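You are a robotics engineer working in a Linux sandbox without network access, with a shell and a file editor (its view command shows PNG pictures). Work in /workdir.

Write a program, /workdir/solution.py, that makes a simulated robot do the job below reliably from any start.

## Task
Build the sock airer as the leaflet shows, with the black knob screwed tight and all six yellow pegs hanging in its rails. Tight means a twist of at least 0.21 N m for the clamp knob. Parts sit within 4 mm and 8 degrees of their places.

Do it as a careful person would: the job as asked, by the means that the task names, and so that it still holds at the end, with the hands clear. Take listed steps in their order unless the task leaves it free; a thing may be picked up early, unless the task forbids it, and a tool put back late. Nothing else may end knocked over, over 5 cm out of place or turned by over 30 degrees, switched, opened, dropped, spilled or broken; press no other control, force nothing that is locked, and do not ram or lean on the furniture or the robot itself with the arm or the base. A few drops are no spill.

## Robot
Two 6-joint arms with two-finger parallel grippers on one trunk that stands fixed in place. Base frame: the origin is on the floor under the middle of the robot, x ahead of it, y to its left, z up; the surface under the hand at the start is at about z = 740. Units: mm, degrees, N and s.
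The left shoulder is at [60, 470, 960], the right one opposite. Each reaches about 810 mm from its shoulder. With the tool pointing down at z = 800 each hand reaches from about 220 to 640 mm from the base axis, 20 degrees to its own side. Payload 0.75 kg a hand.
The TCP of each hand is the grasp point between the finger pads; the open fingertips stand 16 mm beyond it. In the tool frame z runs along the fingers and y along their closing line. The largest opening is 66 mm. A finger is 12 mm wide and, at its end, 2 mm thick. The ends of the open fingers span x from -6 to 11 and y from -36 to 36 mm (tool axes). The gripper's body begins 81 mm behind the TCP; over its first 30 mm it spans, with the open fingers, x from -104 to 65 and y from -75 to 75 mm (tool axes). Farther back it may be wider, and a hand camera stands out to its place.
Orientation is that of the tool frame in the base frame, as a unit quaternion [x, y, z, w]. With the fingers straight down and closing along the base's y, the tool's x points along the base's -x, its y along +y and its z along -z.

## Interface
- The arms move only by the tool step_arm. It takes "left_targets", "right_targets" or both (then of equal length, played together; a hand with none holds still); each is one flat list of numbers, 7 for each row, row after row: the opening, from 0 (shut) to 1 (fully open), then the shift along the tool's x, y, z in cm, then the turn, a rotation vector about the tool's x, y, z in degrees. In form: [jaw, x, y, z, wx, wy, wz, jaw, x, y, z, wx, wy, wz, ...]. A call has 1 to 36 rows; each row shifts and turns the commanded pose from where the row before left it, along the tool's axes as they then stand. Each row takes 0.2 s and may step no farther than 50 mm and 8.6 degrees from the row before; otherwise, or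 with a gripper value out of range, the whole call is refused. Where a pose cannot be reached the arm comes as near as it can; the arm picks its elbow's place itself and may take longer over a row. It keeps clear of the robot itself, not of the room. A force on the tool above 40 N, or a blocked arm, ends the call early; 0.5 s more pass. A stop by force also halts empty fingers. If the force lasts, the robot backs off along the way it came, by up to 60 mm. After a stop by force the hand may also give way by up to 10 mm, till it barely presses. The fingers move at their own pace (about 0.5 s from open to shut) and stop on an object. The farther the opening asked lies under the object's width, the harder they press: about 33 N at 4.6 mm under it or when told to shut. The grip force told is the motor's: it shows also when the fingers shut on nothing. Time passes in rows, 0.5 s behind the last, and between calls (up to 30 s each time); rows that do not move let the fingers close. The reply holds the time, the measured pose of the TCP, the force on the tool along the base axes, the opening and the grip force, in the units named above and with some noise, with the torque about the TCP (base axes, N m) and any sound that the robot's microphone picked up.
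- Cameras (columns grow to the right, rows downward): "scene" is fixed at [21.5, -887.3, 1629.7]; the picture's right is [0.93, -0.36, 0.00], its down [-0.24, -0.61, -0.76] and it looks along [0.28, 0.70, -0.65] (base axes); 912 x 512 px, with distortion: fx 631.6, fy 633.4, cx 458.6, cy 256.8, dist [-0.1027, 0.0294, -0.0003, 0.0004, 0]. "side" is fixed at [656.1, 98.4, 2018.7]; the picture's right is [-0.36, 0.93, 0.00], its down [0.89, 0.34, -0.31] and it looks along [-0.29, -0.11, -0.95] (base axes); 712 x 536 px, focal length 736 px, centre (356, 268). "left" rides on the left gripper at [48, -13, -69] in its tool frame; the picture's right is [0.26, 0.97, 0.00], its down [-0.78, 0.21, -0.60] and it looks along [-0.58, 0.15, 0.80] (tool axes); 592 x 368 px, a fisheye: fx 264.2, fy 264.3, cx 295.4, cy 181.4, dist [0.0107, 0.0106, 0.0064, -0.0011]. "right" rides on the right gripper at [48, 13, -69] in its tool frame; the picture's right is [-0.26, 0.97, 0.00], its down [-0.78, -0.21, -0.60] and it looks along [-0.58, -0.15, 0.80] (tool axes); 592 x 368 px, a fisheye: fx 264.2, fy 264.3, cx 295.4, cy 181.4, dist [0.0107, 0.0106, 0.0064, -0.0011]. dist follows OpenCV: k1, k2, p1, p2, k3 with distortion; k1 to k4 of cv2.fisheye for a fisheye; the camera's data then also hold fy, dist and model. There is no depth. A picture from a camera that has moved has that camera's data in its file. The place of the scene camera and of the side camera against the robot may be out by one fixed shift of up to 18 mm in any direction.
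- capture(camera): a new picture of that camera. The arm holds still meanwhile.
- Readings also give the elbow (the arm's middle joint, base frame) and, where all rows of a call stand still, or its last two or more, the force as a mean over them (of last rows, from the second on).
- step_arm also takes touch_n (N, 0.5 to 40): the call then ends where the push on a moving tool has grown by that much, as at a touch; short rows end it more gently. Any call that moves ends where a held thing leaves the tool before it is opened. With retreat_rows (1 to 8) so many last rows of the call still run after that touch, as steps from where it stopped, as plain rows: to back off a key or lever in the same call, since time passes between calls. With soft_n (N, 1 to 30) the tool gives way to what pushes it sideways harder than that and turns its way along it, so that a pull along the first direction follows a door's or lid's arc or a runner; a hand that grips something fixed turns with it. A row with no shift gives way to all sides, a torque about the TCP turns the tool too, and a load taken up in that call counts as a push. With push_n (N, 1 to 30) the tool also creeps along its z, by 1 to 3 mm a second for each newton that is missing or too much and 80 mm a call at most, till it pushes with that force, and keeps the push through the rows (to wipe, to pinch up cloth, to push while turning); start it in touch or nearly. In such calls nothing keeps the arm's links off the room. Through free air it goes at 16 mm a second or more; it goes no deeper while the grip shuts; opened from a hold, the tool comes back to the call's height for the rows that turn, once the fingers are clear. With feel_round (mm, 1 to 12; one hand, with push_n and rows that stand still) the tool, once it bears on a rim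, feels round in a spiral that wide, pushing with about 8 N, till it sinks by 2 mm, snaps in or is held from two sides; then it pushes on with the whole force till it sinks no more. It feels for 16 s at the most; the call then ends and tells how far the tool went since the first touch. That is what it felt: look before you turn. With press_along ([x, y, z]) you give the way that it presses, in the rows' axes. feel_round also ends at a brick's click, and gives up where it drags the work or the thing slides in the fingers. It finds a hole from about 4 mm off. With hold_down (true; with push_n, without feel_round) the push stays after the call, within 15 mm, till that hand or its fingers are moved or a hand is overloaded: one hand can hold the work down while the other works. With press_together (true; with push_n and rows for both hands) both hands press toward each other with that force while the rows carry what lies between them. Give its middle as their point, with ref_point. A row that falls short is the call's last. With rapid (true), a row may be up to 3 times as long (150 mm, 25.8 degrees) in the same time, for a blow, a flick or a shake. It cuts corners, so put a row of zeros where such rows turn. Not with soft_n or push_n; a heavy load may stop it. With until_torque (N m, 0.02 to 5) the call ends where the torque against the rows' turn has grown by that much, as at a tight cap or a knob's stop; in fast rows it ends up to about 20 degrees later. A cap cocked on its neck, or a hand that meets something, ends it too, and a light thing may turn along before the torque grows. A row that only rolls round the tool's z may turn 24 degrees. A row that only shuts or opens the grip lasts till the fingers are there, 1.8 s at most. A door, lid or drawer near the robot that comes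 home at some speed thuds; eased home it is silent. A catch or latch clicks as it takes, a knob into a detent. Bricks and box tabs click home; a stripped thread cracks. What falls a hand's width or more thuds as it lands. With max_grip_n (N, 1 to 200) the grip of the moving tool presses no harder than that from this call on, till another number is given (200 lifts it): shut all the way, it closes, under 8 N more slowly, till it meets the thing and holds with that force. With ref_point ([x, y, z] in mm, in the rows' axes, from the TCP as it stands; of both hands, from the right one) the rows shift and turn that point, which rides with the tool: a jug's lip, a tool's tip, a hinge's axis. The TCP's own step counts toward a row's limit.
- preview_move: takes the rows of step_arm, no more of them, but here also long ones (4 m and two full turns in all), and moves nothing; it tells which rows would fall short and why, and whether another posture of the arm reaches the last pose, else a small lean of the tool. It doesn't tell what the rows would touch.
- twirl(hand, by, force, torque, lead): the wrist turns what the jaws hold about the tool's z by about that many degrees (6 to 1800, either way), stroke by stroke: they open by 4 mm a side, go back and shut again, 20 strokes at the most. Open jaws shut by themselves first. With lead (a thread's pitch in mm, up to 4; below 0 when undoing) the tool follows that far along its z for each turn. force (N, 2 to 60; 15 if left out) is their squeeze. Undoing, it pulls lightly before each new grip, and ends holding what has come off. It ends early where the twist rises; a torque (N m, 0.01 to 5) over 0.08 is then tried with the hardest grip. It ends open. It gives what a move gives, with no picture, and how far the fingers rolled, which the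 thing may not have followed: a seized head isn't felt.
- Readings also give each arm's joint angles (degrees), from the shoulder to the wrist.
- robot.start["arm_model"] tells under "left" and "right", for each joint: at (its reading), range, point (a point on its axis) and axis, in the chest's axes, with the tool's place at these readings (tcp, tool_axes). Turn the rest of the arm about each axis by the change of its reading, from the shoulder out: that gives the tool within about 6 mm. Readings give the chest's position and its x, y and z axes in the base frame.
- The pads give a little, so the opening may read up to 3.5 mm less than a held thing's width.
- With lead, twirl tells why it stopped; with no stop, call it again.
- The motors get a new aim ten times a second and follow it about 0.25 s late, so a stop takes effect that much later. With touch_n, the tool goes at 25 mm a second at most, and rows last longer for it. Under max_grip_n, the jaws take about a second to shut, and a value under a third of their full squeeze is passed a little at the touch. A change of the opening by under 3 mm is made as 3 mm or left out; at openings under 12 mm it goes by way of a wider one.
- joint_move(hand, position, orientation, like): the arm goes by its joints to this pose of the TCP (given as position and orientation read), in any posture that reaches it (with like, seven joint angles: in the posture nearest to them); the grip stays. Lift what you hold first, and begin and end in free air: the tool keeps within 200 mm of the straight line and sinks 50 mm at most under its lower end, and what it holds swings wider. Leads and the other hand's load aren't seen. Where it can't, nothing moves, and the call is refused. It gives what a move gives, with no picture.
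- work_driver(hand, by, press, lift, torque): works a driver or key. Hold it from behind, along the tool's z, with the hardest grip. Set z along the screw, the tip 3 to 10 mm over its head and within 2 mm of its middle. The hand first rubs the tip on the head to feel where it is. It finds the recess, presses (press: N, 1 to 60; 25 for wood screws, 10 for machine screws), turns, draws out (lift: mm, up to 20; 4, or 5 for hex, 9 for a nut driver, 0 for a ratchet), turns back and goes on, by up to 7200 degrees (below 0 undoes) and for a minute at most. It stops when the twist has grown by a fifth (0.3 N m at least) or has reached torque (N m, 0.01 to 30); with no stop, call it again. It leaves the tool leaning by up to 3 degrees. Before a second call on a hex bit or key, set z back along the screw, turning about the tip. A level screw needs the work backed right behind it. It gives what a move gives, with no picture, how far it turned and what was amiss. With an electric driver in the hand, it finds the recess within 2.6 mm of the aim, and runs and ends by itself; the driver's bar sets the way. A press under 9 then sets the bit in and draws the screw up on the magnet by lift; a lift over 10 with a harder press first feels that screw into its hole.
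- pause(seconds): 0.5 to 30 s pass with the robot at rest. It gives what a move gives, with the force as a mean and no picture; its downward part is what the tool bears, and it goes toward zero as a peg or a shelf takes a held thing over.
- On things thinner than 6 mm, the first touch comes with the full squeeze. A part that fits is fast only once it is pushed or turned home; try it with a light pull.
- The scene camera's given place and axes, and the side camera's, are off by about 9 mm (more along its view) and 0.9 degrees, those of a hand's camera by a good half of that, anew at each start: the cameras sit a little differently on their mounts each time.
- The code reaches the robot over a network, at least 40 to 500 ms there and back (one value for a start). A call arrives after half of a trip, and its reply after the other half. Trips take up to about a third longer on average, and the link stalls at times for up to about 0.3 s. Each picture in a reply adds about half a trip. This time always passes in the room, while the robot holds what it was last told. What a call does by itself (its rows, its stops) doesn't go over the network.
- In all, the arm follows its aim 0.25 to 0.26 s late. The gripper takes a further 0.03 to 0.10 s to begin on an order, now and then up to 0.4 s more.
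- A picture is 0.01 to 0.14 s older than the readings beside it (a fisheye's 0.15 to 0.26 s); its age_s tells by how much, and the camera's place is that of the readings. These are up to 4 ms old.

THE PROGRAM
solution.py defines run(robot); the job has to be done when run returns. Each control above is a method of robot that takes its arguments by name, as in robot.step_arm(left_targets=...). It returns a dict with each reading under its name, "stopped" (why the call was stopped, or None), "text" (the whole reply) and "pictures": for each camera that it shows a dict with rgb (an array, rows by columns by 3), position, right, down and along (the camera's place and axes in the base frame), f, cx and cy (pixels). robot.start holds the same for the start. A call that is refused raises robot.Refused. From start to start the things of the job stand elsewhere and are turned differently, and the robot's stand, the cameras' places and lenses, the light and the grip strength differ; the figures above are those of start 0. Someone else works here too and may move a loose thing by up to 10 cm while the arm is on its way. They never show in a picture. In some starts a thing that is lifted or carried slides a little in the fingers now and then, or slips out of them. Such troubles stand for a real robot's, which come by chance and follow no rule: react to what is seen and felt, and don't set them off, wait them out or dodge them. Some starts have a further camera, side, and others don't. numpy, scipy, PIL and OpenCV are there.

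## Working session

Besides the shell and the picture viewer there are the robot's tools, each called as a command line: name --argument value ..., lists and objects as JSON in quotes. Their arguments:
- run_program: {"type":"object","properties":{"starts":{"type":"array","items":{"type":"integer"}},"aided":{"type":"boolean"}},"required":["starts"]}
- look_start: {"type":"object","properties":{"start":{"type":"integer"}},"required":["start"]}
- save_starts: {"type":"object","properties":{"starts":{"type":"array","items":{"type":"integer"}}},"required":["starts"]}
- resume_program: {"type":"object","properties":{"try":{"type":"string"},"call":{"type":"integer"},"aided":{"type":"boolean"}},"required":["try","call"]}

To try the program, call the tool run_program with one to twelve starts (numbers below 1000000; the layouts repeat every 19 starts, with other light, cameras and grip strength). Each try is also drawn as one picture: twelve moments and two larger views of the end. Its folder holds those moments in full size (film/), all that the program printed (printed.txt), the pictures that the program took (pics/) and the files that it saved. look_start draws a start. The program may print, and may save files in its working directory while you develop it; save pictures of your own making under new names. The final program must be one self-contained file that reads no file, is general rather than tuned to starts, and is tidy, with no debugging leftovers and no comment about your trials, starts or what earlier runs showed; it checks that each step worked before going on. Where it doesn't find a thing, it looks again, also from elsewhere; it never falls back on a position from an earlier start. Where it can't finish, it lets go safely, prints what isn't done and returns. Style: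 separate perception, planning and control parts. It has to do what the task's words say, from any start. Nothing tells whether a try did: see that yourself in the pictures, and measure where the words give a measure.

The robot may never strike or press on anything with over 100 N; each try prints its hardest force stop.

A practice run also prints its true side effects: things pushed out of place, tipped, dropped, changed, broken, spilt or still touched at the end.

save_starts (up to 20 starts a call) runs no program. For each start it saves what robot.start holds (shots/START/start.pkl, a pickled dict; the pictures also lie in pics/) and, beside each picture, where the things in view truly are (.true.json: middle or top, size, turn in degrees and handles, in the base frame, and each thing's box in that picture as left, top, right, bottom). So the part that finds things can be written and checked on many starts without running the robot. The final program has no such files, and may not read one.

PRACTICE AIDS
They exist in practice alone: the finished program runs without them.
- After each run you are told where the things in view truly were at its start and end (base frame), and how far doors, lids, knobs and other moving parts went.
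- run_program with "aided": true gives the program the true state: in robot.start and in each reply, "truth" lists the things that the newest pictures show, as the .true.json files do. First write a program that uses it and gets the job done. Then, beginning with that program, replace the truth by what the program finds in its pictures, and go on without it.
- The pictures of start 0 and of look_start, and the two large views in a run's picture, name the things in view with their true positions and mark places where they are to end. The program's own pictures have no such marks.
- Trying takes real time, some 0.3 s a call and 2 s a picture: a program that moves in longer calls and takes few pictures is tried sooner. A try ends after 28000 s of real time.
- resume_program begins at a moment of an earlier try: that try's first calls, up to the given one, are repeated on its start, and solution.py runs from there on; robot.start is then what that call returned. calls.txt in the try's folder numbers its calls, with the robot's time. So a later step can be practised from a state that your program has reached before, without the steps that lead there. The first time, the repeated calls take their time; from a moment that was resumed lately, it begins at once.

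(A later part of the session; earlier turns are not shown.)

run_program --starts '[151,152,153,154,155,156,157,158,159,160]'

```text
start 151: the program ran to its end; ended at 1270 s after 507 calls; force stops 0; side effects: none; picture: runs/046_start151/film.png
truly, at the start (base frame, mm): airer base middle [474.0, -18.0, 765.0], turned -75.0 degrees; airer post middle [502.0, -286.0, 847.0], turned -118.0 degrees; square hub middle [478.0, -175.0, 746.0], turned 3.0 degrees; white rail middle [459.0, 145.0, 749.0], turned -3.0 degrees; red rail middle [380.0, 237.0, 749.0], turned 25.0 degrees; sock peg middle [291.0, 103.0, 773.0], turned 167.0 degrees; sock peg middle [511.0, -403.0, 773.0], turned 2.0 degrees; sock peg middle [462.0, -408.0, 773.0], turned 179.0 degrees; sock peg middle [423.0, -248.0, 773.0], turned 8.0 degrees; sock peg middle [336.0, -146.0, 773.0], turned -9.0 degrees; sock peg middle [350.0, -380.0, 773.0], turned 83.0 degrees; round clamp disc middle [332.0, 6.0, 745.0], turned -29.0 degrees; clamp knob middle [329.0, -67.0, 751.0], turned 75.0 degrees; peg block middle [355.0, -245.0, 758.0], turned -90.0 degrees; post block middle [502.0, -286.0, 760.0], turned -118.0 degrees; roller cover middle [410.0, -465.0, 793.0], turned 90.0 degrees
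truly, at the end (base frame, mm): airer base middle [321.0, -56.0, 765.0], turned -36.0 degrees; airer post middle [321.0, -56.0, 857.0], turned -125.0 degrees; square hub middle [321.0, -56.0, 912.0], turned 52.0 degrees; white rail middle [321.0, -56.0, 927.0], turned -39.0 degrees; red rail middle [321.0, -56.0, 927.0], turned 52.0 degrees; sock peg middle [234.0, 14.0, 919.0], turned -39.0 degrees; sock peg middle [268.0, -122.0, 919.0], turned 52.0 degrees; sock peg middle [370.0, -95.0, 919.0], turned 141.0 degrees; sock peg middle [273.0, -18.0, 919.0], turned 141.0 degrees; sock peg middle [408.0, -126.0, 919.0], turned -39.0 degrees; sock peg middle [373.0, 11.0, 919.0], turned -128.0 degrees; round clamp disc middle [321.0, -57.0, 941.0], turned -68.0 degrees; clamp knob middle [321.0, -56.0, 957.0], turned -50.0 degrees; roller cover middle [410.0, -465.0, 793.0], turned 90.0 degrees; spool middle [380.0, -560.0, 781.0], turned 90.0 degrees; roller handle middle [490.0, -550.0, 831.0], turned -90.0 degrees
truly, parts that move: door lever turns from 0 (shut) to 40 (open) degrees: -0 at the start, -0 to -0 on the way, -0 at the end; light switch rocker turns from -7 (shut) to 7 (open) degrees: 7 at the start, 7 to 7 on the way, 7 at the end
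The airer is built.

start 152: the program ran to its end; ended at 1193 s after 523 calls; force stops 0; side effects: none; picture: runs/046_start152/film.png
truly, at the start (base frame, mm): airer base middle [483.0, -6.0, 765.0], turned -94.0 degrees; airer post middle [531.0, -289.0, 847.0], turned -109.0 degrees; square hub middle [476.0, -168.0, 746.0], turned -4.0 degrees; white rail middle [432.0, 264.0, 749.0], turned 161.0 degrees; red rail middle [457.0, 134.0, 749.0], turned 12.0 degrees; sock peg middle [541.0, -114.0, 773.0], turned -82.0 degrees; sock peg middle [288.0, -167.0, 773.0], turned -146.0 degrees; sock peg middle [299.0, -294.0, 773.0], turned -83.0 degrees; sock peg middle [364.0, -334.0, 773.0], turned 34.0 degrees; sock peg middle [382.0, -64.0, 773.0], turned -85.0 degrees; sock peg middle [437.0, -349.0, 773.0], turned 142.0 degrees; round clamp disc middle [351.0, 58.0, 745.0], turned 87.0 degrees; clamp knob middle [311.0, -52.0, 751.0], turned -94.0 degrees; peg block middle [355.0, -195.0, 758.0], turned -90.0 degrees; roller cover middle [410.0, -415.0, 793.0], turned 90.0 degrees; post block middle [531.0, -289.0, 760.0], turned -109.0 degrees
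truly, at the end (base frame, mm): airer base middle [315.0, -57.0, 765.0], turned -120.0 degrees; airer post middle [315.0, -57.0, 857.0], turned 150.0 degrees; square hub middle [315.0, -57.0, 912.0], turned -34.0 degrees; white rail middle [315.0, -57.0, 927.0], turned -34.0 degrees; red rail middle [315.0, -57.0, 927.0], turned -124.0 degrees; sock peg middle [362.0, 13.0, 919.0], turned -123.0 degrees; sock peg middle [269.0, -129.0, 919.0], turned 56.0 degrees; sock peg middle [408.0, -120.0, 919.0], turned -34.0 degrees; sock peg middle [264.0, -24.0, 919.0], turned -34.0 degrees; sock peg middle [366.0, -92.0, 919.0], turned 146.0 degrees; sock peg middle [223.0, 5.0, 919.0], turned 146.0 degrees; round clamp disc middle [316.0, -58.0, 941.0], turned 7.0 degrees; clamp knob middle [315.0, -57.0, 957.0], turned 129.0 degrees; roller cover middle [410.0, -415.0, 793.0], turned 90.0 degrees; spool middle [380.0, -510.0, 781.0], turned 90.0 degrees; roller handle middle [490.0, -500.0, 831.0], turned -90.0 degrees
Planning anew: the red rail lies differently
The airer is built.

start 153: the program ran to its end; ended at 1413 s after 563 calls; force stops 0; side effects: none; picture: runs/046_start153/film.png
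truly, at the start (base frame, mm): airer base middle [451.0, 7.0, 765.0], turned 104.0 degrees; airer post middle [491.0, -252.0, 847.0], turned -93.0 degrees; square hub middle [535.0, -145.0, 746.0], turned -98.0 degrees; white rail middle [430.0, 192.0, 749.0], turned 6.0 degrees; red rail middle [440.0, 130.0, 749.0], turned 1.0 degrees; sock peg middle [533.0, -321.0, 773.0], turned -81.0 degrees; sock peg middle [476.0, -120.0, 773.0], turned -164.0 degrees; sock peg middle [488.0, -338.0, 773.0], turned 172.0 degrees; sock peg middle [334.0, -377.0, 773.0], turned 53.0 degrees; sock peg middle [364.0, -328.0, 773.0], turned 141.0 degrees; sock peg middle [663.0, -248.0, 773.0], turned -23.0 degrees; round clamp disc middle [309.0, 61.0, 745.0], turned 69.0 degrees; clamp knob middle [307.0, -81.0, 751.0], turned -63.0 degrees; peg block middle [355.0, -195.0, 758.0], turned -90.0 degrees; post block middle [491.0, -252.0, 760.0], turned -93.0 degrees; roller cover middle [410.0, -415.0, 793.0], turned 90.0 degrees
truly, at the end (base frame, mm): airer base middle [335.0, -24.0, 765.0], turned 71.0 degrees; airer post middle [335.0, -24.0, 857.0], turned -20.0 degrees; square hub middle [335.0, -23.0, 912.0], turned -22.0 degrees; white rail middle [335.0, -23.0, 927.0], turned -22.0 degrees; red rail middle [335.0, -23.0, 927.0], turned -112.0 degrees; sock peg middle [438.0, -66.0, 919.0], turned 158.0 degrees; sock peg middle [366.0, 55.0, 919.0], turned -112.0 degrees; sock peg middle [304.0, -102.0, 919.0], turned -111.0 degrees; sock peg middle [278.0, 0.0, 919.0], turned -22.0 degrees; sock peg middle [232.0, 20.0, 919.0], turned 158.0 degrees; sock peg middle [392.0, -47.0, 919.0], turned -23.0 degrees; round clamp disc middle [335.0, -23.0, 941.0],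 turned 87.0 degrees; clamp knob middle [335.0, -24.0, 957.0], turned -86.0 degrees; roller cover middle [410.0, -415.0, 793.0], turned 90.0 degrees; spool middle [380.0, -510.0, 781.0], turned 90.0 degrees; roller handle middle [490.0, -500.0, 831.0], turned -90.0 degrees
The airer is built.

start 154: the program ran to its end; ended at 1380 s after 574 calls; force stops 0; side effects: none; picture: runs/046_start154/film.png
truly, at the start (base frame, mm): airer base middle [467.0, 68.0, 765.0], turned 174.0 degrees; airer post middle [465.0, -212.0, 847.0], turned -110.0 degrees; square hub middle [454.0, -61.0, 746.0], turned 78.0 degrees; white rail middle [453.0, 297.0, 749.0], turned 35.0 degrees; red rail middle [440.0, 180.0, 749.0], turned 1.0 degrees; sock peg middle [525.0, -128.0, 773.0], turned 135.0 degrees; sock peg middle [284.0, -161.0, 773.0], turned -93.0 degrees; sock peg middle [379.0, -248.0, 773.0], turned -54.0 degrees; sock peg middle [287.0, -102.0, 773.0], turned 61.0 degrees; sock peg middle [495.0, -343.0, 773.0], turned 6.0 degrees; sock peg middle [552.0, -44.0, 773.0], turned 7.0 degrees; round clamp disc middle [329.0, 118.0, 745.0], turned 78.0 degrees; clamp knob middle [343.0, -1.0, 751.0], turned -156.0 degrees; peg block middle [355.0, -145.0, 758.0], turned -90.0 degrees; post block middle [465.0, -213.0, 760.0], turned -110.0 degrees; roller cover middle [410.0, -365.0, 793.0], turned 90.0 degrees
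truly, at the end (base frame, mm): airer base middle [332.0, 37.0, 765.0], turned 146.0 degrees; airer post middle [332.0, 36.0, 857.0], turned -34.0 degrees; square hub middle [332.0, 36.0, 912.0], turned 56.0 degrees; white rail middle [332.0, 36.0, 927.0], turned 56.0 degrees; red rail middle [332.0, 36.0, 927.0], turned 146.0 degrees; sock peg middle [403.0, -11.0, 919.0], turned -34.0 degrees; sock peg middle [269.0, -56.0, 919.0], turned 55.0 degrees; sock peg middle [297.0, -15.0, 919.0], turned -123.0 degrees; sock peg middle [261.0, 84.0, 919.0], turned 146.0 degrees; sock peg middle [394.0, 129.0, 919.0], turned 56.0 degrees; sock peg middle [366.0, 88.0, 919.0], turned 57.0 degrees; round clamp disc middle [332.0, 36.0, 941.0], turned 165.0 degrees; clamp knob middle [332.0, 36.0, 957.0], turned -110.0 degrees; spool middle [380.0, -460.0, 781.0], turned 90.0 degrees; roller cover middle [410.0, -365.0, 793.0], turned 90.0 degrees; roller handle middle [490.0, -450.0, 831.0], turned -90.0 degrees
The airer is built.

start 155: the program ran to its end; ended at 1168 s after 515 calls; force stops 0; side effects: none; picture: runs/046_start155/film.png
truly, at the start (base frame, mm): airer base middle [426.0, 10.0, 765.0], turned 92.0 degrees; airer post middle [533.0, -236.0, 847.0], turned -96.0 degrees; square hub middle [536.0, -127.0, 746.0], turned 165.0 degrees; white rail middle [397.0, 201.0, 749.0], turned 6.0 degrees; red rail middle [447.0, 131.0, 749.0], turned -6.0 degrees; sock peg middle [409.0, -98.0, 773.0], turned 165.0 degrees; sock peg middle [650.0, -305.0, 773.0], turned -59.0 degrees; sock peg middle [553.0, -56.0, 773.0], turned 38.0 degrees; sock peg middle [408.0, -331.0, 773.0], turned -72.0 degrees; sock peg middle [310.0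, 45.0, 773.0], turned -124.0 degrees; sock peg middle [303.0, -55.0, 773.0], turned 163.0 degrees; round clamp disc middle [486.0, 309.0, 745.0], turned -96.0 degrees; clamp knob middle [451.0, -247.0, 751.0], turned 172.0 degrees; peg block middle [355.0, -195.0, 758.0], turned -90.0 degrees; post block middle [533.0, -236.0, 760.0], turned -96.0 degrees; roller cover middle [410.0, -415.0, 793.0], turned 90.0 degrees
truly, at the end (base frame, mm): airer base middle [322.0, 39.0, 765.0], turned 60.0 degrees; airer post middle [321.0, 39.0, 857.0], turned -30.0 degrees; square hub middle [322.0, 39.0, 912.0], turned -123.0 degrees; white rail middle [321.0, 39.0, 927.0], turned 57.0 degrees; red rail middle [322.0, 39.0, 927.0], turned 148.0 degrees; sock peg middle [288.0, -13.0, 919.0], turned 58.0 degrees; sock peg middle [394.0, -7.0, 919.0], turned -33.0 degrees; sock peg middle [382.0, 133.0, 919.0], turned -123.0 degrees; sock peg middle [260.0, -55.0, 919.0], turned 58.0 degrees; sock peg middle [250.0, 84.0, 919.0], turned 148.0 degrees; sock peg middle [355.0, 91.0, 919.0], turned 57.0 degrees; round clamp disc middle [321.0, 39.0, 941.0], turned 117.0 degrees; clamp knob middle [321.0, 39.0, 957.0], turned -133.0 degrees; roller cover middle [410.0, -415.0, 793.0], turned 90.0 degrees; spool middle [380.0, -510.0, 781.0], turned 90.0 degrees; roller handle middle [490.0, -500.0, 831.0], turned -90.0 degrees
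The airer is built.

start 156: the program ran to its end; ended at 1174 s after 518 calls; force stops 0; side effects: none; picture: runs/046_start156/film.png
truly, at the start (base frame, mm): airer base middle [485.0, -42.0, 765.0], turned -80.0 degrees; airer post middle [465.0, -331.0, 847.0], turned -111.0 degrees; square hub middle [520.0, -223.0, 746.0], turned -104.0 degrees; white rail middle [413.0, 140.0, 749.0], turned -4.0 degrees; red rail middle [522.0, 232.0, 749.0], turned 2.0 degrees; sock peg middle [282.0, -354.0, 773.0], turned 87.0 degrees; sock peg middle [589.0, -284.0, 773.0], turned 137.0 degrees; sock peg middle [285.0, -276.0, 773.0], turned -87.0 degrees; sock peg middle [323.0, -121.0, 773.0], turned -179.0 degrees; sock peg middle [337.0, -429.0, 773.0], turned -112.0 degrees; sock peg middle [346.0, -364.0, 773.0], turned 85.0 degrees; round clamp disc middle [311.0, 43.0, 745.0], turned 89.0 degrees; clamp knob middle [361.0, -55.0, 751.0], turned 44.0 degrees; peg block middle [355.0, -245.0, 758.0], turned -90.0 degrees; roller cover middle [410.0, -465.0, 793.0], turned 90.0 degrees; post block middle [465.0, -331.0, 760.0], turned -111.0 degrees
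truly, at the end (base frame, mm): airer base middle [319.0, -74.0, 765.0], turned -108.0 degrees; airer post middle [319.0, -74.0, 857.0], turned -18.0 degrees; square hub middle [319.0, -74.0, 912.0], turned -110.0 degrees; white rail middle [319.0, -74.0, 927.0], turned -21.0 degrees; red rail middle [319.0, -74.0, 927.0], turned -110.0 degrees; sock peg middle [348.0, 5.0, 919.0], turned -109.0 degrees; sock peg middle [425.0, -114.0, 919.0], turned 159.0 degrees; sock peg middle [262.0, -52.0, 919.0], turned 159.0 degrees; sock peg middle [214.0, -34.0, 919.0], turned -20.0 degrees; sock peg middle [290.0, -155.0, 919.0], turned 71.0 degrees; sock peg middle [377.0, -96.0, 919.0], turned 159.0 degrees; round clamp disc middle [319.0, -75.0, 941.0], turned 54.0 degrees; clamp knob middle [319.0, -74.0, 957.0], turned 64.0 degrees; roller cover middle [410.0, -465.0, 793.0], turned 90.0 degrees; spool middle [380.0, -560.0, 781.0], turned 90.0 degrees; roller handle middle [490.0, -550.0, 831.0], turned -90.0 degrees
truly, parts that move: door lever turns from 0 (shut) to 40 (open) degrees: -0 at the start, -0 to -0 on the way, -0 at the end
The airer is built.

start 157: the program ran to its end; ended at 1627 s after 700 calls; force stops 0; side effects: none; picture: runs/046_start157/film.png
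truly, at the start (base frame, mm): airer base middle [484.0, 68.0, 765.0], turned -86.0 degrees; airer post middle [496.0, -212.0, 847.0], turned -79.0 degrees; square hub middle [510.0, -87.0, 746.0], turned -51.0 degrees; white rail middle [402.0, 287.0, 749.0], turned 158.0 degrees; red rail middle [459.0, 186.0, 749.0], turned 1.0 degrees; sock peg middle [380.0, -307.0, 773.0], turned 68.0 degrees; sock peg middle [289.0, 66.0, 773.0], turned -58.0 degrees; sock peg middle [301.0, 7.0, 773.0], turned -23.0 degrees; sock peg middle [675.0, -187.0, 773.0], turned 0.0 degrees; sock peg middle [438.0, -120.0, 773.0], turned -117.0 degrees; sock peg middle [410.0, -41.0, 773.0], turned -25.0 degrees; round clamp disc middle [359.0, 106.0, 745.0], turned 98.0 degrees; clamp knob middle [355.0, 24.0, 751.0], turned 84.0 degrees; peg block middle [355.0, -145.0, 758.0], turned -90.0 degrees; post block middle [496.0, -212.0, 760.0], turned -79.0 degrees; roller cover middle [410.0, -365.0, 793.0], turned 90.0 degrees
truly, at the end (base frame, mm): airer base middle [329.0, 44.0, 765.0], turned -123.0 degrees; airer post middle [329.0, 44.0, 857.0], turned -122.0 degrees; square hub middle [329.0, 44.0, 912.0], turned 54.0 degrees; white rail middle [329.0, 44.0, 927.0], turned -126.0 degrees; red rail middle [329.0, 44.0, 927.0], turned 145.0 degrees; sock peg middle [293.0, -6.0, 919.0], turned -126.0 degrees; sock peg middle [260.0, 93.0, 919.0], turned -35.0 degrees; sock peg middle [394.0, 135.0, 919.0], turned -126.0 degrees; sock peg middle [678.0, -187.0, 773.0], turned 2.0 degrees; sock peg middle [263.0, -47.0, 919.0], turned -126.0 degrees; sock peg middle [365.0, 95.0, 919.0], turned -126.0 degrees; round clamp disc middle [329.0, 44.0, 941.0], turned -115.0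 degrees; clamp knob middle [329.0, 44.0, 957.0], turned 135.0 degrees; spool middle [380.0, -460.0, 781.0], turned 90.0 degrees; roller cover middle [410.0, -365.0, 793.0], turned 90.0 degrees; roller handle middle [490.0, -450.0, 831.0], turned -90.0 degrees
Planning anew: the peg cannot be gripped squarely
Trouble: the fingers missed the peg
Trouble: the fingers missed the peg
Trouble: the fingers missed the peg
Trouble: the fingers missed the peg
Trouble: the fingers missed the peg
Trouble: the fingers missed the peg
Not done: peg

start 158: the program ran to its end; ended at 1173 s after 525 calls; force stops 0; side effects: none; picture: runs/046_start158/film.png
truly, at the start (base frame, mm): airer base middle [482.0, 1.0, 765.0], turned 89.0 degrees; airer post middle [545.0, -265.0, 847.0], turned -109.0 degrees; square hub middle [574.0, -164.0, 746.0], turned 109.0 degrees; white rail middle [447.0, 167.0, 749.0], turned -14.0 degrees; red rail middle [464.0, 301.0, 749.0], turned 170.0 degrees; sock peg middle [472.0, -336.0, 773.0], turned -8.0 degrees; sock peg middle [588.0, 48.0, 773.0], turned -74.0 degrees; sock peg middle [705.0, -259.0, 773.0], turned -5.0 degrees; sock peg middle [465.0, -298.0, 773.0], turned 70.0 degrees; sock peg middle [400.0, -343.0, 773.0], turned 15.0 degrees; sock peg middle [484.0, -152.0, 773.0], turned -28.0 degrees; round clamp disc middle [354.0, 35.0, 745.0], turned -20.0 degrees; clamp knob middle [352.0, -90.0, 751.0], turned 97.0 degrees; roller cover middle [460.0, -415.0, 793.0], turned 90.0 degrees; peg block middle [405.0, -195.0, 758.0], turned -90.0 degrees; post block middle [545.0, -265.0, 760.0], turned -109.0 degrees
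truly, at the end (base frame, mm): airer base middle [368.0, -59.0, 765.0], turned 71.0 degrees; airer post middle [367.0, -59.0, 857.0], turned -19.0 degrees; square hub middle [367.0, -59.0, 912.0], turned 159.0 degrees; white rail middle [367.0, -59.0, 927.0], turned -21.0 degrees; red rail middle [367.0, -59.0, 927.0], turned -111.0 degrees; sock peg middle [309.0, -38.0, 919.0], turned 159.0 degrees; sock peg middle [397.0, 20.0, 919.0], turned -112.0 degrees; sock peg middle [472.0, -100.0, 919.0], turned -19.0 degrees; sock peg middle [337.0, -139.0, 919.0], turned 69.0 degrees; sock peg middle [263.0, -19.0, 919.0], turned -21.0 degrees; sock peg middle [425.0, -82.0, 919.0], turned -21.0 degrees; round clamp disc middle [367.0, -60.0, 941.0], turned -88.0 degrees; clamp knob middle [367.0, -59.0, 957.0], turned 113.0 degrees; spool middle [430.0, -510.0, 781.0], turned 90.0 degrees; roller cover middle [460.0, -415.0, 793.0], turned 90.0 degrees; end cap middle [380.0, -600.0, 748.0], turned 90.0 degrees
The airer is built.

start 159: the program ran to its end; ended at 1292 s after 556 calls; force stops 0; side effects: none; picture: runs/046_start159/film.png
truly, at the start (base frame, mm): airer base middle [461.0, 60.0, 765.0], turned -100.0 degrees; airer post middle [500.0, -205.0, 847.0], turned -90.0 degrees; square hub middle [462.0, -118.0, 746.0], turned 70.0 degrees; white rail middle [412.0, 246.0, 749.0], turned 1.0 degrees; red rail middle [459.0, 178.0, 749.0], turned -1.0 degrees; sock peg middle [301.0, 5.0, 773.0], turned 48.0 degrees; sock peg middle [617.0, -231.0, 773.0], turned -95.0 degrees; sock peg middle [504.0, -285.0, 773.0], turned 179.0 degrees; sock peg middle [380.0, -256.0, 773.0], turned 54.0 degrees; sock peg middle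 [545.0, -126.0, 773.0], turned 109.0 degrees; sock peg middle [423.0, -192.0, 773.0], turned 134.0 degrees; round clamp disc middle [326.0, 112.0, 745.0], turned 118.0 degrees; clamp knob middle [317.0, 185.0, 751.0], turned 8.0 degrees; peg block middle [355.0, -145.0, 758.0], turned -90.0 degrees; post block middle [500.0, -205.0, 760.0], turned -90.0 degrees; roller cover middle [410.0, -365.0, 793.0], turned 90.0 degrees
truly, at the end (base frame, mm): airer base middle [325.0, 39.0, 765.0], turned -120.0 degrees; airer post middle [325.0, 39.0, 857.0], turned -30.0 degrees; square hub middle [325.0, 39.0, 912.0], turned 149.0 degrees; white rail middle [325.0, 39.0, 927.0], turned -121.0 degrees; red rail middle [325.0, 39.0, 927.0], turned 150.0 degrees; sock peg middle [251.0, 81.0, 919.0], turned -30.0 degrees; sock peg middle [381.0, 135.0, 919.0], turned -120.0 degrees; sock peg middle [267.0, -58.0, 919.0], turned -121.0 degrees; sock peg middle [398.0, -4.0, 919.0], turned -30.0 degrees; sock peg middle [293.0, -15.0, 919.0], turned -121.0 degrees; sock peg middle [356.0, 92.0, 919.0], turned 59.0 degrees; round clamp disc middle [324.0, 39.0, 941.0], turned -149.0 degrees; clamp knob middle [325.0, 39.0, 957.0], turned -74.0 degrees; spool middle [380.0, -460.0, 781.0], turned 90.0 degrees; roller cover middle [410.0, -365.0, 793.0], turned 90.0 degrees; roller handle middle [490.0, -450.0, 831.0], turned -90.0 degrees
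The airer is built.

start 160: the program ran to its end; ended at 1291 s after 590 calls; force stops 0; side effects: none; picture: runs/046_start160/film.png
truly, at the start (base frame, mm): airer base middle [511.0, 30.0, 765.0], turned -85.0 degrees; airer post middle [567.0, -252.0, 847.0], turned -84.0 degrees; square hub middle [560.0, -107.0, 746.0], turned 46.0 degrees; white rail middle [451.0, 277.0, 749.0], turned -11.0 degrees; red rail middle [515.0, 181.0, 749.0], turned -171.0 degrees; sock peg middle [400.0, -316.0, 773.0], turned -161.0 degrees; sock peg middle [382.0, 200.0, 773.0], turned -38.0 degrees; sock peg middle [476.0, -167.0, 773.0], turned 136.0 degrees; sock peg middle [351.0, -74.0, 773.0], turned -16.0 degrees; sock peg middle [456.0, -264.0, 773.0], turned -26.0 degrees; sock peg middle [493.0, -76.0, 773.0], turned 102.0 degrees; round clamp disc middle [353.0, 108.0, 745.0], turned 83.0 degrees; clamp knob middle [359.0, 27.0, 751.0], turned -122.0 degrees; peg block middle [383.0, -157.0, 758.0], turned -98.0 degrees; roller cover middle [460.0, -365.0, 793.0], turned 90.0 degrees; post block middle [567.0, -252.0, 760.0], turned -84.0 degrees
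truly, at the end (base frame, mm): airer base middle [373.0, 42.0, 765.0], turned -127.0 degrees; airer post middle [373.0, 41.0, 857.0], turned -37.0 degrees; square hub middle [373.0, 41.0, 912.0], turned 50.0 degrees; white rail middle [373.0, 41.0, 927.0], turned 50.0 degrees; red rail middle [373.0, 41.0, 927.0], turned -40.0 degrees; sock peg middle [413.0, 88.0, 919.0], turned -131.0 degrees; sock peg middle [445.0, 126.0, 919.0], turned 50.0 degrees; sock peg middle [333.0, -6.0, 919.0], turned -130.0 degrees; sock peg middle [438.0, -13.0, 919.0], turned -37.0 degrees; sock peg middle [308.0, 95.0, 919.0], turned -40.0 degrees; sock peg middle [301.0, -44.0, 919.0], turned 50.0 degrees; round clamp disc middle [373.0, 41.0, 941.0], turned 161.0 degrees; clamp knob middle [372.0, 41.0, 957.0], turned 55.0 degrees; spool middle [430.0, -460.0, 781.0], turned 90.0 degrees; roller cover middle [460.0, -365.0, 793.0], turned 90.0 degrees; end cap middle [380.0, -550.0, 748.0], turned 90.0 degrees
Planning anew: the red rail lies differently
The airer is built.
```

```bash
cd /workdir; cp solution.py /tmp/solution_046_final.py; cat dev/fin.py; ls runs/046_start157 runs/046_start157/film; ls runs/046_start157/pics | wc -l; cat src/h_skills.py
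```

```text
"""Pictures of a run of the final build: call number -> file"""
import glob,re,json,cv2,numpy as np
def shots(run):
    run='/workdir/runs/'+run
    calls=[(int(l.split()[0]),float(l.split()[1])) for l in open(run+'/calls.txt') if 'capture' in l]
    fs=sorted((f for f in glob.glob(run+'/pics/*.png') if not f.split('/')[-1].startswith('000')),key=lambda f:int(f.split('/')[-1].split('_')[0]))
    return {c:(t,f) for (c,t),f in zip(calls,fs)}
def picture(f):
    p=json.load(open(f[:-4]+'.json'));p['rgb']=cv2.imread(f)[...,::-1].copy();return p
import lib
from lib import *
def all_views(run,models):
    """call -> View; the opening is guessed (survey poses: as commanded, else 66)"""
    out={};rm={}
    st=pickle.load(open('/workdir/shots/0/start.pkl','rb'))
    for h in SIDES: rm[h]=inverse(tcp(st,h))@campose(st['pictures'][h])
    for c,(t,f) in shots(run).items():
        h='left' if 'left' in f.split('/')[-1] else 'right';p=picture(f);q=solve_joints(SHOULDERS[h],campose(p)@inverse(rm[h]))
        d=[np.abs(mirrored(j,h)-q).max() for j,_ in SURVEY];k=int(np.argmin(d))
        out[c]=(p,h,q,SURVEY[k][1] if d[k]<4 else None)
    return out
def view(V,c,models,opening=66):
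    p,h,q,o=V[c];return View(p,models[h],q,opening if o is None else o)
def sweeps(V):
    res=[];cur=[]
    for c,(p,h,q,o) in V.items():
        if o is not None and (not cur or c-cur[-1]<8) and not (cur and h=='left' and V[cur[-1]][1]=='right'): cur.append(c)
        else:
            if len(cur)>6: res.append(cur)
            cur=[c] if o is not None else []
    return res+([cur] if len(cur)>6 else [])
def first_world(run):
    import os
    f=f'/workdir/runs/{run}/first.pkl';models={h:ArmModel(h) for h in SIDES};V=all_views(run,models)
    if os.path.exists(f):
        e,th,g=pickle.load(open(f,'rb'))
        for h in SIDES: models[h].errors=e[h]
        G=Ground.__new__(Ground);G.__dict__.update(g);w=World([Thing(*t) for t in th],G);w.foreign=G;return V,models,w
    views=[view(V,c,models) for c in sweeps(V)[0]];calibrate(views);w=World([],None);survey(views,w)
    pickle.dump(({h:models[h].errors for h in SIDES},[(t.kind,t.pose) for t in w.things],w.ground.__dict__),open(f,'wb'));return V,models,w
def listing(w): return '; '.join(f'{t.kind} {t.middle().round().astype(int).tolist()} {heading(t.pose[:3,0]):.0f}/{t.pose[2,2]:.1f}' for t in w.things)
def with_tower(w,x,y,yaw,indices):
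    site=shift(x,y,TABLE_Z)@turn('z',yaw);w.site=site
    for i in indices:
        c=w.loose(KIT[i]);w.things.remove(c[0]);t=Thing(KIT[i],site@AIRER[i].pose);w.tower[i]=t;w.things.append(t)
def save_world(name,m,w): pickle.dump(({h:m[h].errors for h in SIDES},[(t.kind,t.pose,t.support,t.is_askew,next((i for i,u in w.tower.items() if u is t),None)) for t in w.things],w.ground.__dict__,w.foreign.__dict__,w.site),open(f'/workdir/dev/w_{name}.pkl','wb'))
def load_world(name):
    e,th,g,f,site=pickle.load(open(f'/workdir/dev/w_{name}.pkl','rb'));m={h:ArmModel(h) for h in SIDES}
    for h in SIDES: m[h].errors=e[h]
    G,F=Ground.__new__(Ground),Ground.__new__(Ground);G.__dict__.update(g);F.__dict__.update(f);w=World([],G);w.foreign=F;w.site=site
    for k,p,s,a,i in th:
        t=Thing(k,p);t.support,t.is_askew=s,a;w.things.append(t)
        if i is not None: w.tower[i]=t
    return m,w
class Sim(Job):
    def __init__(s,m,w): s.models=m;s.world=w;s.seatings={};s.relays=collections.Counter();s.clearings=collections.Counter();s.log=[]
    def info(s,m,pose):
        T=pose@m.grasp.pose;q=s.models[m.side].joints(T);return '%s%.0f/%.0f'%(m.side[0],angle_between(T[:3,2],-Z),q[2])
    def relay(s,m):
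        a=m.thing.middle()[:2].round();m.thing.pose=m.goal;m.thing.skew=0;s.log.append('~%s(%.0f,%.0f>%.0f,%.0f)'%(m.thing.kind[:4],*a,*m.thing.middle()[:2]))
    def slide(s,m): s.log.append('slide'+s.info(m,m.goal));m.thing.pose=m.goal
    def seat(s,m): s.log.append(m.thing.kind[:4].upper()+s.info(m,m.goal.pose(ENTRY[m.thing.kind])));s.world.add(m.thing,m.goal)
    def arm_for(s,side): raise Trouble('SHOVE')
    def play(s,steps=40):
        w=s.world
        try:
            for _ in range(steps):
                if not w.open_places(): return ''
                if KNOB in w.tower: w.is_tight=True
                try: s.step()
                except Rethink as e: s.log.append('SKEW' if 'squarely' in str(e) else 'DARE')
                else: w.daring=0
            return 'LOOP'
        except Trouble as e: return str(e)
runs/046_start157:
calls.txt
film
film.png
pics
printed.txt
solution.py

runs/046_start157/film:
00_0s.png
01_46s.png
02_122s.png
03_188s.png
04_283s.png
05_397s.png
06_552s.png
07_762s.png
08_1050s.png
09_1232s.png
10_1446s.png
11_1627s.png
382


# ======================================================================================
# Control: taking things and putting them down
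# ======================================================================================

PARKED = np.array([5.0, -25.0, 110.0, 0.0, 90.0, 0.0])
PEG_WIDTH_DIVIDE = 18.05  # The opening reads less than this on the narrow side of a peg's head, more on the wide one.


def mirrored(joints, side):
    """Joint angles given for the left arm, for either arm."""
    return np.array(joints, float) * (MIRROR if side == "right" else 1)


def unhindered(stopped):
    if stopped:
        raise Trouble("the arm was stopped on its way")


def travel_to(arm, world, joints):
    arm.drift = np.eye(4)
    if joint_margin(joints) < -3:
        raise Trouble("a pose is out of reach")
    body = Body(arm.model, max(arm.opening, 66 * arm.jaw), arm.load)
    path = plan_path(body, world.obstacles(), arm.joints, joints)
    if path is None:
        raise Trouble("there is no clear path")
    unhindered(arm.follow(path[1:], 22 if arm.load else 36, learn=False))
    if np.abs(arm.joints - joints).max() > 1.5:  # The robot has shifted the commanded pose of its own accord.
        arm.take_over(arm.command)


def park(arm, world):
    if travel(arm.joints, mirrored(PARKED, arm.side)) > 60:
        travel_to(arm, world, mirrored(PARKED, arm.side))


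def close_in(arm, goal, tolerance):
    for _ in range(3):
        unhindered(arm.glide(goal))
        if gap(arm.tool(), goal)[0] < tolerance or arm.force[2] > 14:
            break


def look_at(arm, world, thing):
    """Corrects what is known of a loose thing by a close look."""
    view, before = arm.look(), thing.pose
    support = see_loose(view, thing, world.things)
    TRACE("look at", thing.kind, support, to_twist(inverse(before) @ thing.pose), view=view, things=world.things)
    if support < DOUBTFUL:
        thing.pose = before
        raise Trouble(f"the {thing.kind} is not where it was")


def watch_load(arm, view):
    if arm.load and see_held(view, arm.load) < DOUBTFUL - 0.1:
        TRACE("lost", view=view, things=[Thing(arm.load.kind, view.tool @ arm.load.pose)])
        raise Trouble(f"the {arm.load.kind} is not to be seen in the fingers")


def glance(arm, world, schedule, reach=(12, 24)):
    """Takes a picture, and corrects by it the held part, the tower, and where the hand is.

    Returns the view, how much of the tower should be in sight, and the support for it.
    """
    view = arm.look()
    watch_load(arm, view)
    in_sight = tower_in_sight([view], world.tower, world.things).sum()
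    support = see_tower([view], world.tower, world.things, schedule, reach) if in_sight > 15 else 0.0
    if support > DOUBTFUL:
        arm.drift = view.tool @ inverse(arm.model.tool(view.joints))
    TRACE("watch", in_sight, support, to_twist(inverse(arm.model.tool(view.joints)) @ view.tool)[:3], np.array([heading(t.pose[:3, 0]) for t in stack_of(world.tower)][:5]), view=view, things=list(world.tower.values()) + ([Thing(arm.load.kind, view.tool @ arm.load.pose)] if arm.load else []))
    return view, in_sight, support


def grip(arm, world, thing, grasp):
    """Closes the fingers on a thing, after a close look at it."""
    planned = thing.pose_in_grip() @ grasp.pose
    arm.jaw = grasp.opening / 66
    travel_to(arm, world, arm.model.joints(planned @ shift(z=-BACK_OFF)))
    unhindered(arm.glide(planned @ shift(z=15 - BACK_OFF)))
    look_at(arm, world, thing)
    tool = thing.pose_in_grip() @ grasp.pose
    distance, angle = gap(planned, tool)
    if distance > 8 or angle > 12:
        raise Rethink(f"the {thing.kind} lies differently")
    close_in(arm, tool @ shift(z=-8), 2)
    unhindered(arm.glide(tool))
    offset = to_twist(inverse(arm.tool()) @ tool)
    arm.set_opening(0)
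    TRACE("gripped", thing.kind, arm.opening, grasp.width, offset)
    if not -3.6 < arm.opening - grasp.width < 2:
        withdraw(arm, grasp.opening)
        raise Trouble(f"the fingers missed the {thing.kind}")
    if thing.kind == "peg" and (arm.opening > PEG_WIDTH_DIVIDE) != (grasp.width > 19):
        withdraw(arm, grasp.opening)
        thing.pose = thing.pose @ turn("z", 90)
        raise Rethink("the peg lies the other way round")
    world.things.remove(thing)
    arm.origin = thing.pose
    arm.load, arm.grasp = Thing(thing.kind, from_twist(offset * [1, 0, 1, 0, 1, 0]) @ inverse(grasp.pose)), grasp


def pick(arm, world, thing, grasp):
    grip(arm, world, thing, grasp)
    unhindered(arm.glide(shift(z=rise_of(thing)) @ arm.tool(), learn=False))


def withdraw(arm, opening):
    arm.set_opening(opening)
    arm.glide(arm.tool() @ shift(z=-BACK_OFF), pace=12, learn=False)


def let_go(arm, world):
    arm.relax()
    thing, arm.load = Thing(arm.load.kind, arm.tool() @ arm.load.pose), None
    world.things.append(thing)
    withdraw(arm, arm.grasp.opening)
    return thing


def hold_at(arm, pose):
    """The pose of the tool that has the held thing at a pose."""
    return pose @ inverse(arm.load.pose)


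def miss(arm, pose):
    """The twist from a pose to that of the held thing."""
    return to_twist(inverse(pose) @ arm.tool() @ arm.load.pose)


def put_down(arm, world, goal):
    travel_to(arm, world, arm.model.joints(hold_at(arm, shift(z=rise_of(Thing(arm.load.kind, goal))) @ goal)))
    view = arm.look()
    see_held(view, arm.load)
    TRACE("over place", view=view, things=[Thing(arm.load.kind, view.tool @ arm.load.pose)])
    close_in(arm, hold_at(arm, shift(z=8) @ goal), 2)
    arm.glide(hold_at(arm, shift(z=-1.5) @ goal), pace=4, learn=False)
    TRACE("down", miss(arm, goal))
    if miss(arm, goal)[2] > 7:
        raise Trouble(f"something lies under the {arm.load.kind}")
    thing = let_go(arm, world)
    thing.pose = shift(*(thing.middle() - carry(goal, thing.shape.middle[None])[0])[:2]) @ goal
    look_at(arm, world, thing)


def slide_base(arm, world, base, grasp, goal):
    """Drags the base over the table, taking some of its weight."""
    grip(arm, world, base, grasp)
    way = way_of_base(base.pose, goal)
    ahead = shift(*4 * unit(goal[:3, 3] - base.pose[:3, 3]))
    arm.glide(*hold_at(arm, shift(z=16) @ np.array([*way, ahead @ goal])), pace=4, learn=False)
    TRACE("slid", miss(arm, goal), arm.force)
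    base = let_go(arm, world)
    base.pose = felt = shift(*base.pose[:2, 3], TABLE_Z) @ turn("z", heading(base.pose[:3, 0]))
    look_at(arm, world, base)
    turned = to_twist(inverse(felt) @ base.pose)[5]
    base.pose = base.pose @ turn("z", -np.clip(0.7 * turned, -2, 2))


def shove(arm, world, start, end):
    """Pushes the shut fingers from one pose to another."""
    arm.jaw = 0.0
    travel_to(arm, world, arm.model.joints(start @ shift(z=-BACK_OFF)))
    close_in(arm, start @ shift(z=-8), 2)
    arm.glide(start, end, pace=5, learn=False)
    withdraw(arm, 0)


def may_be_lifted(arm, world):
    """The base is too heavy for that, and a knob on its thread would bring the post along."""
    held = Thing(arm.load.kind, arm.tool() @ arm.load.pose)
    is_on_post = POST in world.tower and world.tower[POST].distance(held.middle()[None])[0] < 10.5
    return held.kind != "base" and not (held.kind == "knob" and is_on_post)


def put_aside(arm, world):
    """Puts down the load on some free place other than the one under it, after a look at the load and at the airer."""
    held = Thing(arm.load.kind, arm.tool() @ arm.load.pose)
    if Body(arm.model, arm.opening, arm.load).clearance(world.obstacles(), arm.joints) < 10:
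        arm.glide(shift(z=rise_of(held)) @ arm.tool(), learn=False)
    view = arm.look()
    see_held(view, arm.load, 63 * (arm.grasp.width < grasps_of(held.kind)[3].min()))
    if len(world.tower) == 1 and tower_in_sight([view], world.tower, world.things).sum() > 60:
        see_tower([view], world.tower, world.things, WIDE, (110, 0))
    held.pose = shift(z=TABLE_Z - held.lowest()) @ held.pose
    place = place_for_load(arm.model, arm.load, arm.grasp.opening, world.obstacles().plus(held))
    put_down(arm, world, arm.origin if place is None else place)


def empty_hand(arm, world):
    """Puts down whatever the hand holds, and gets the hand clear of the things."""
    if arm.load and may_be_lifted(arm, world):
        put_aside(arm, world)
    elif arm.load:
        let_go(arm, world)
    elif Body(arm.model, arm.opening).clearance(world.obstacles(), arm.joints) < 5:
        withdraw(arm, min(arm.opening + 13, 66) if arm.jaw == 0 else arm.opening)


def drop_load(arm, world):
    if arm.load:
        let_go(arm, world)
```

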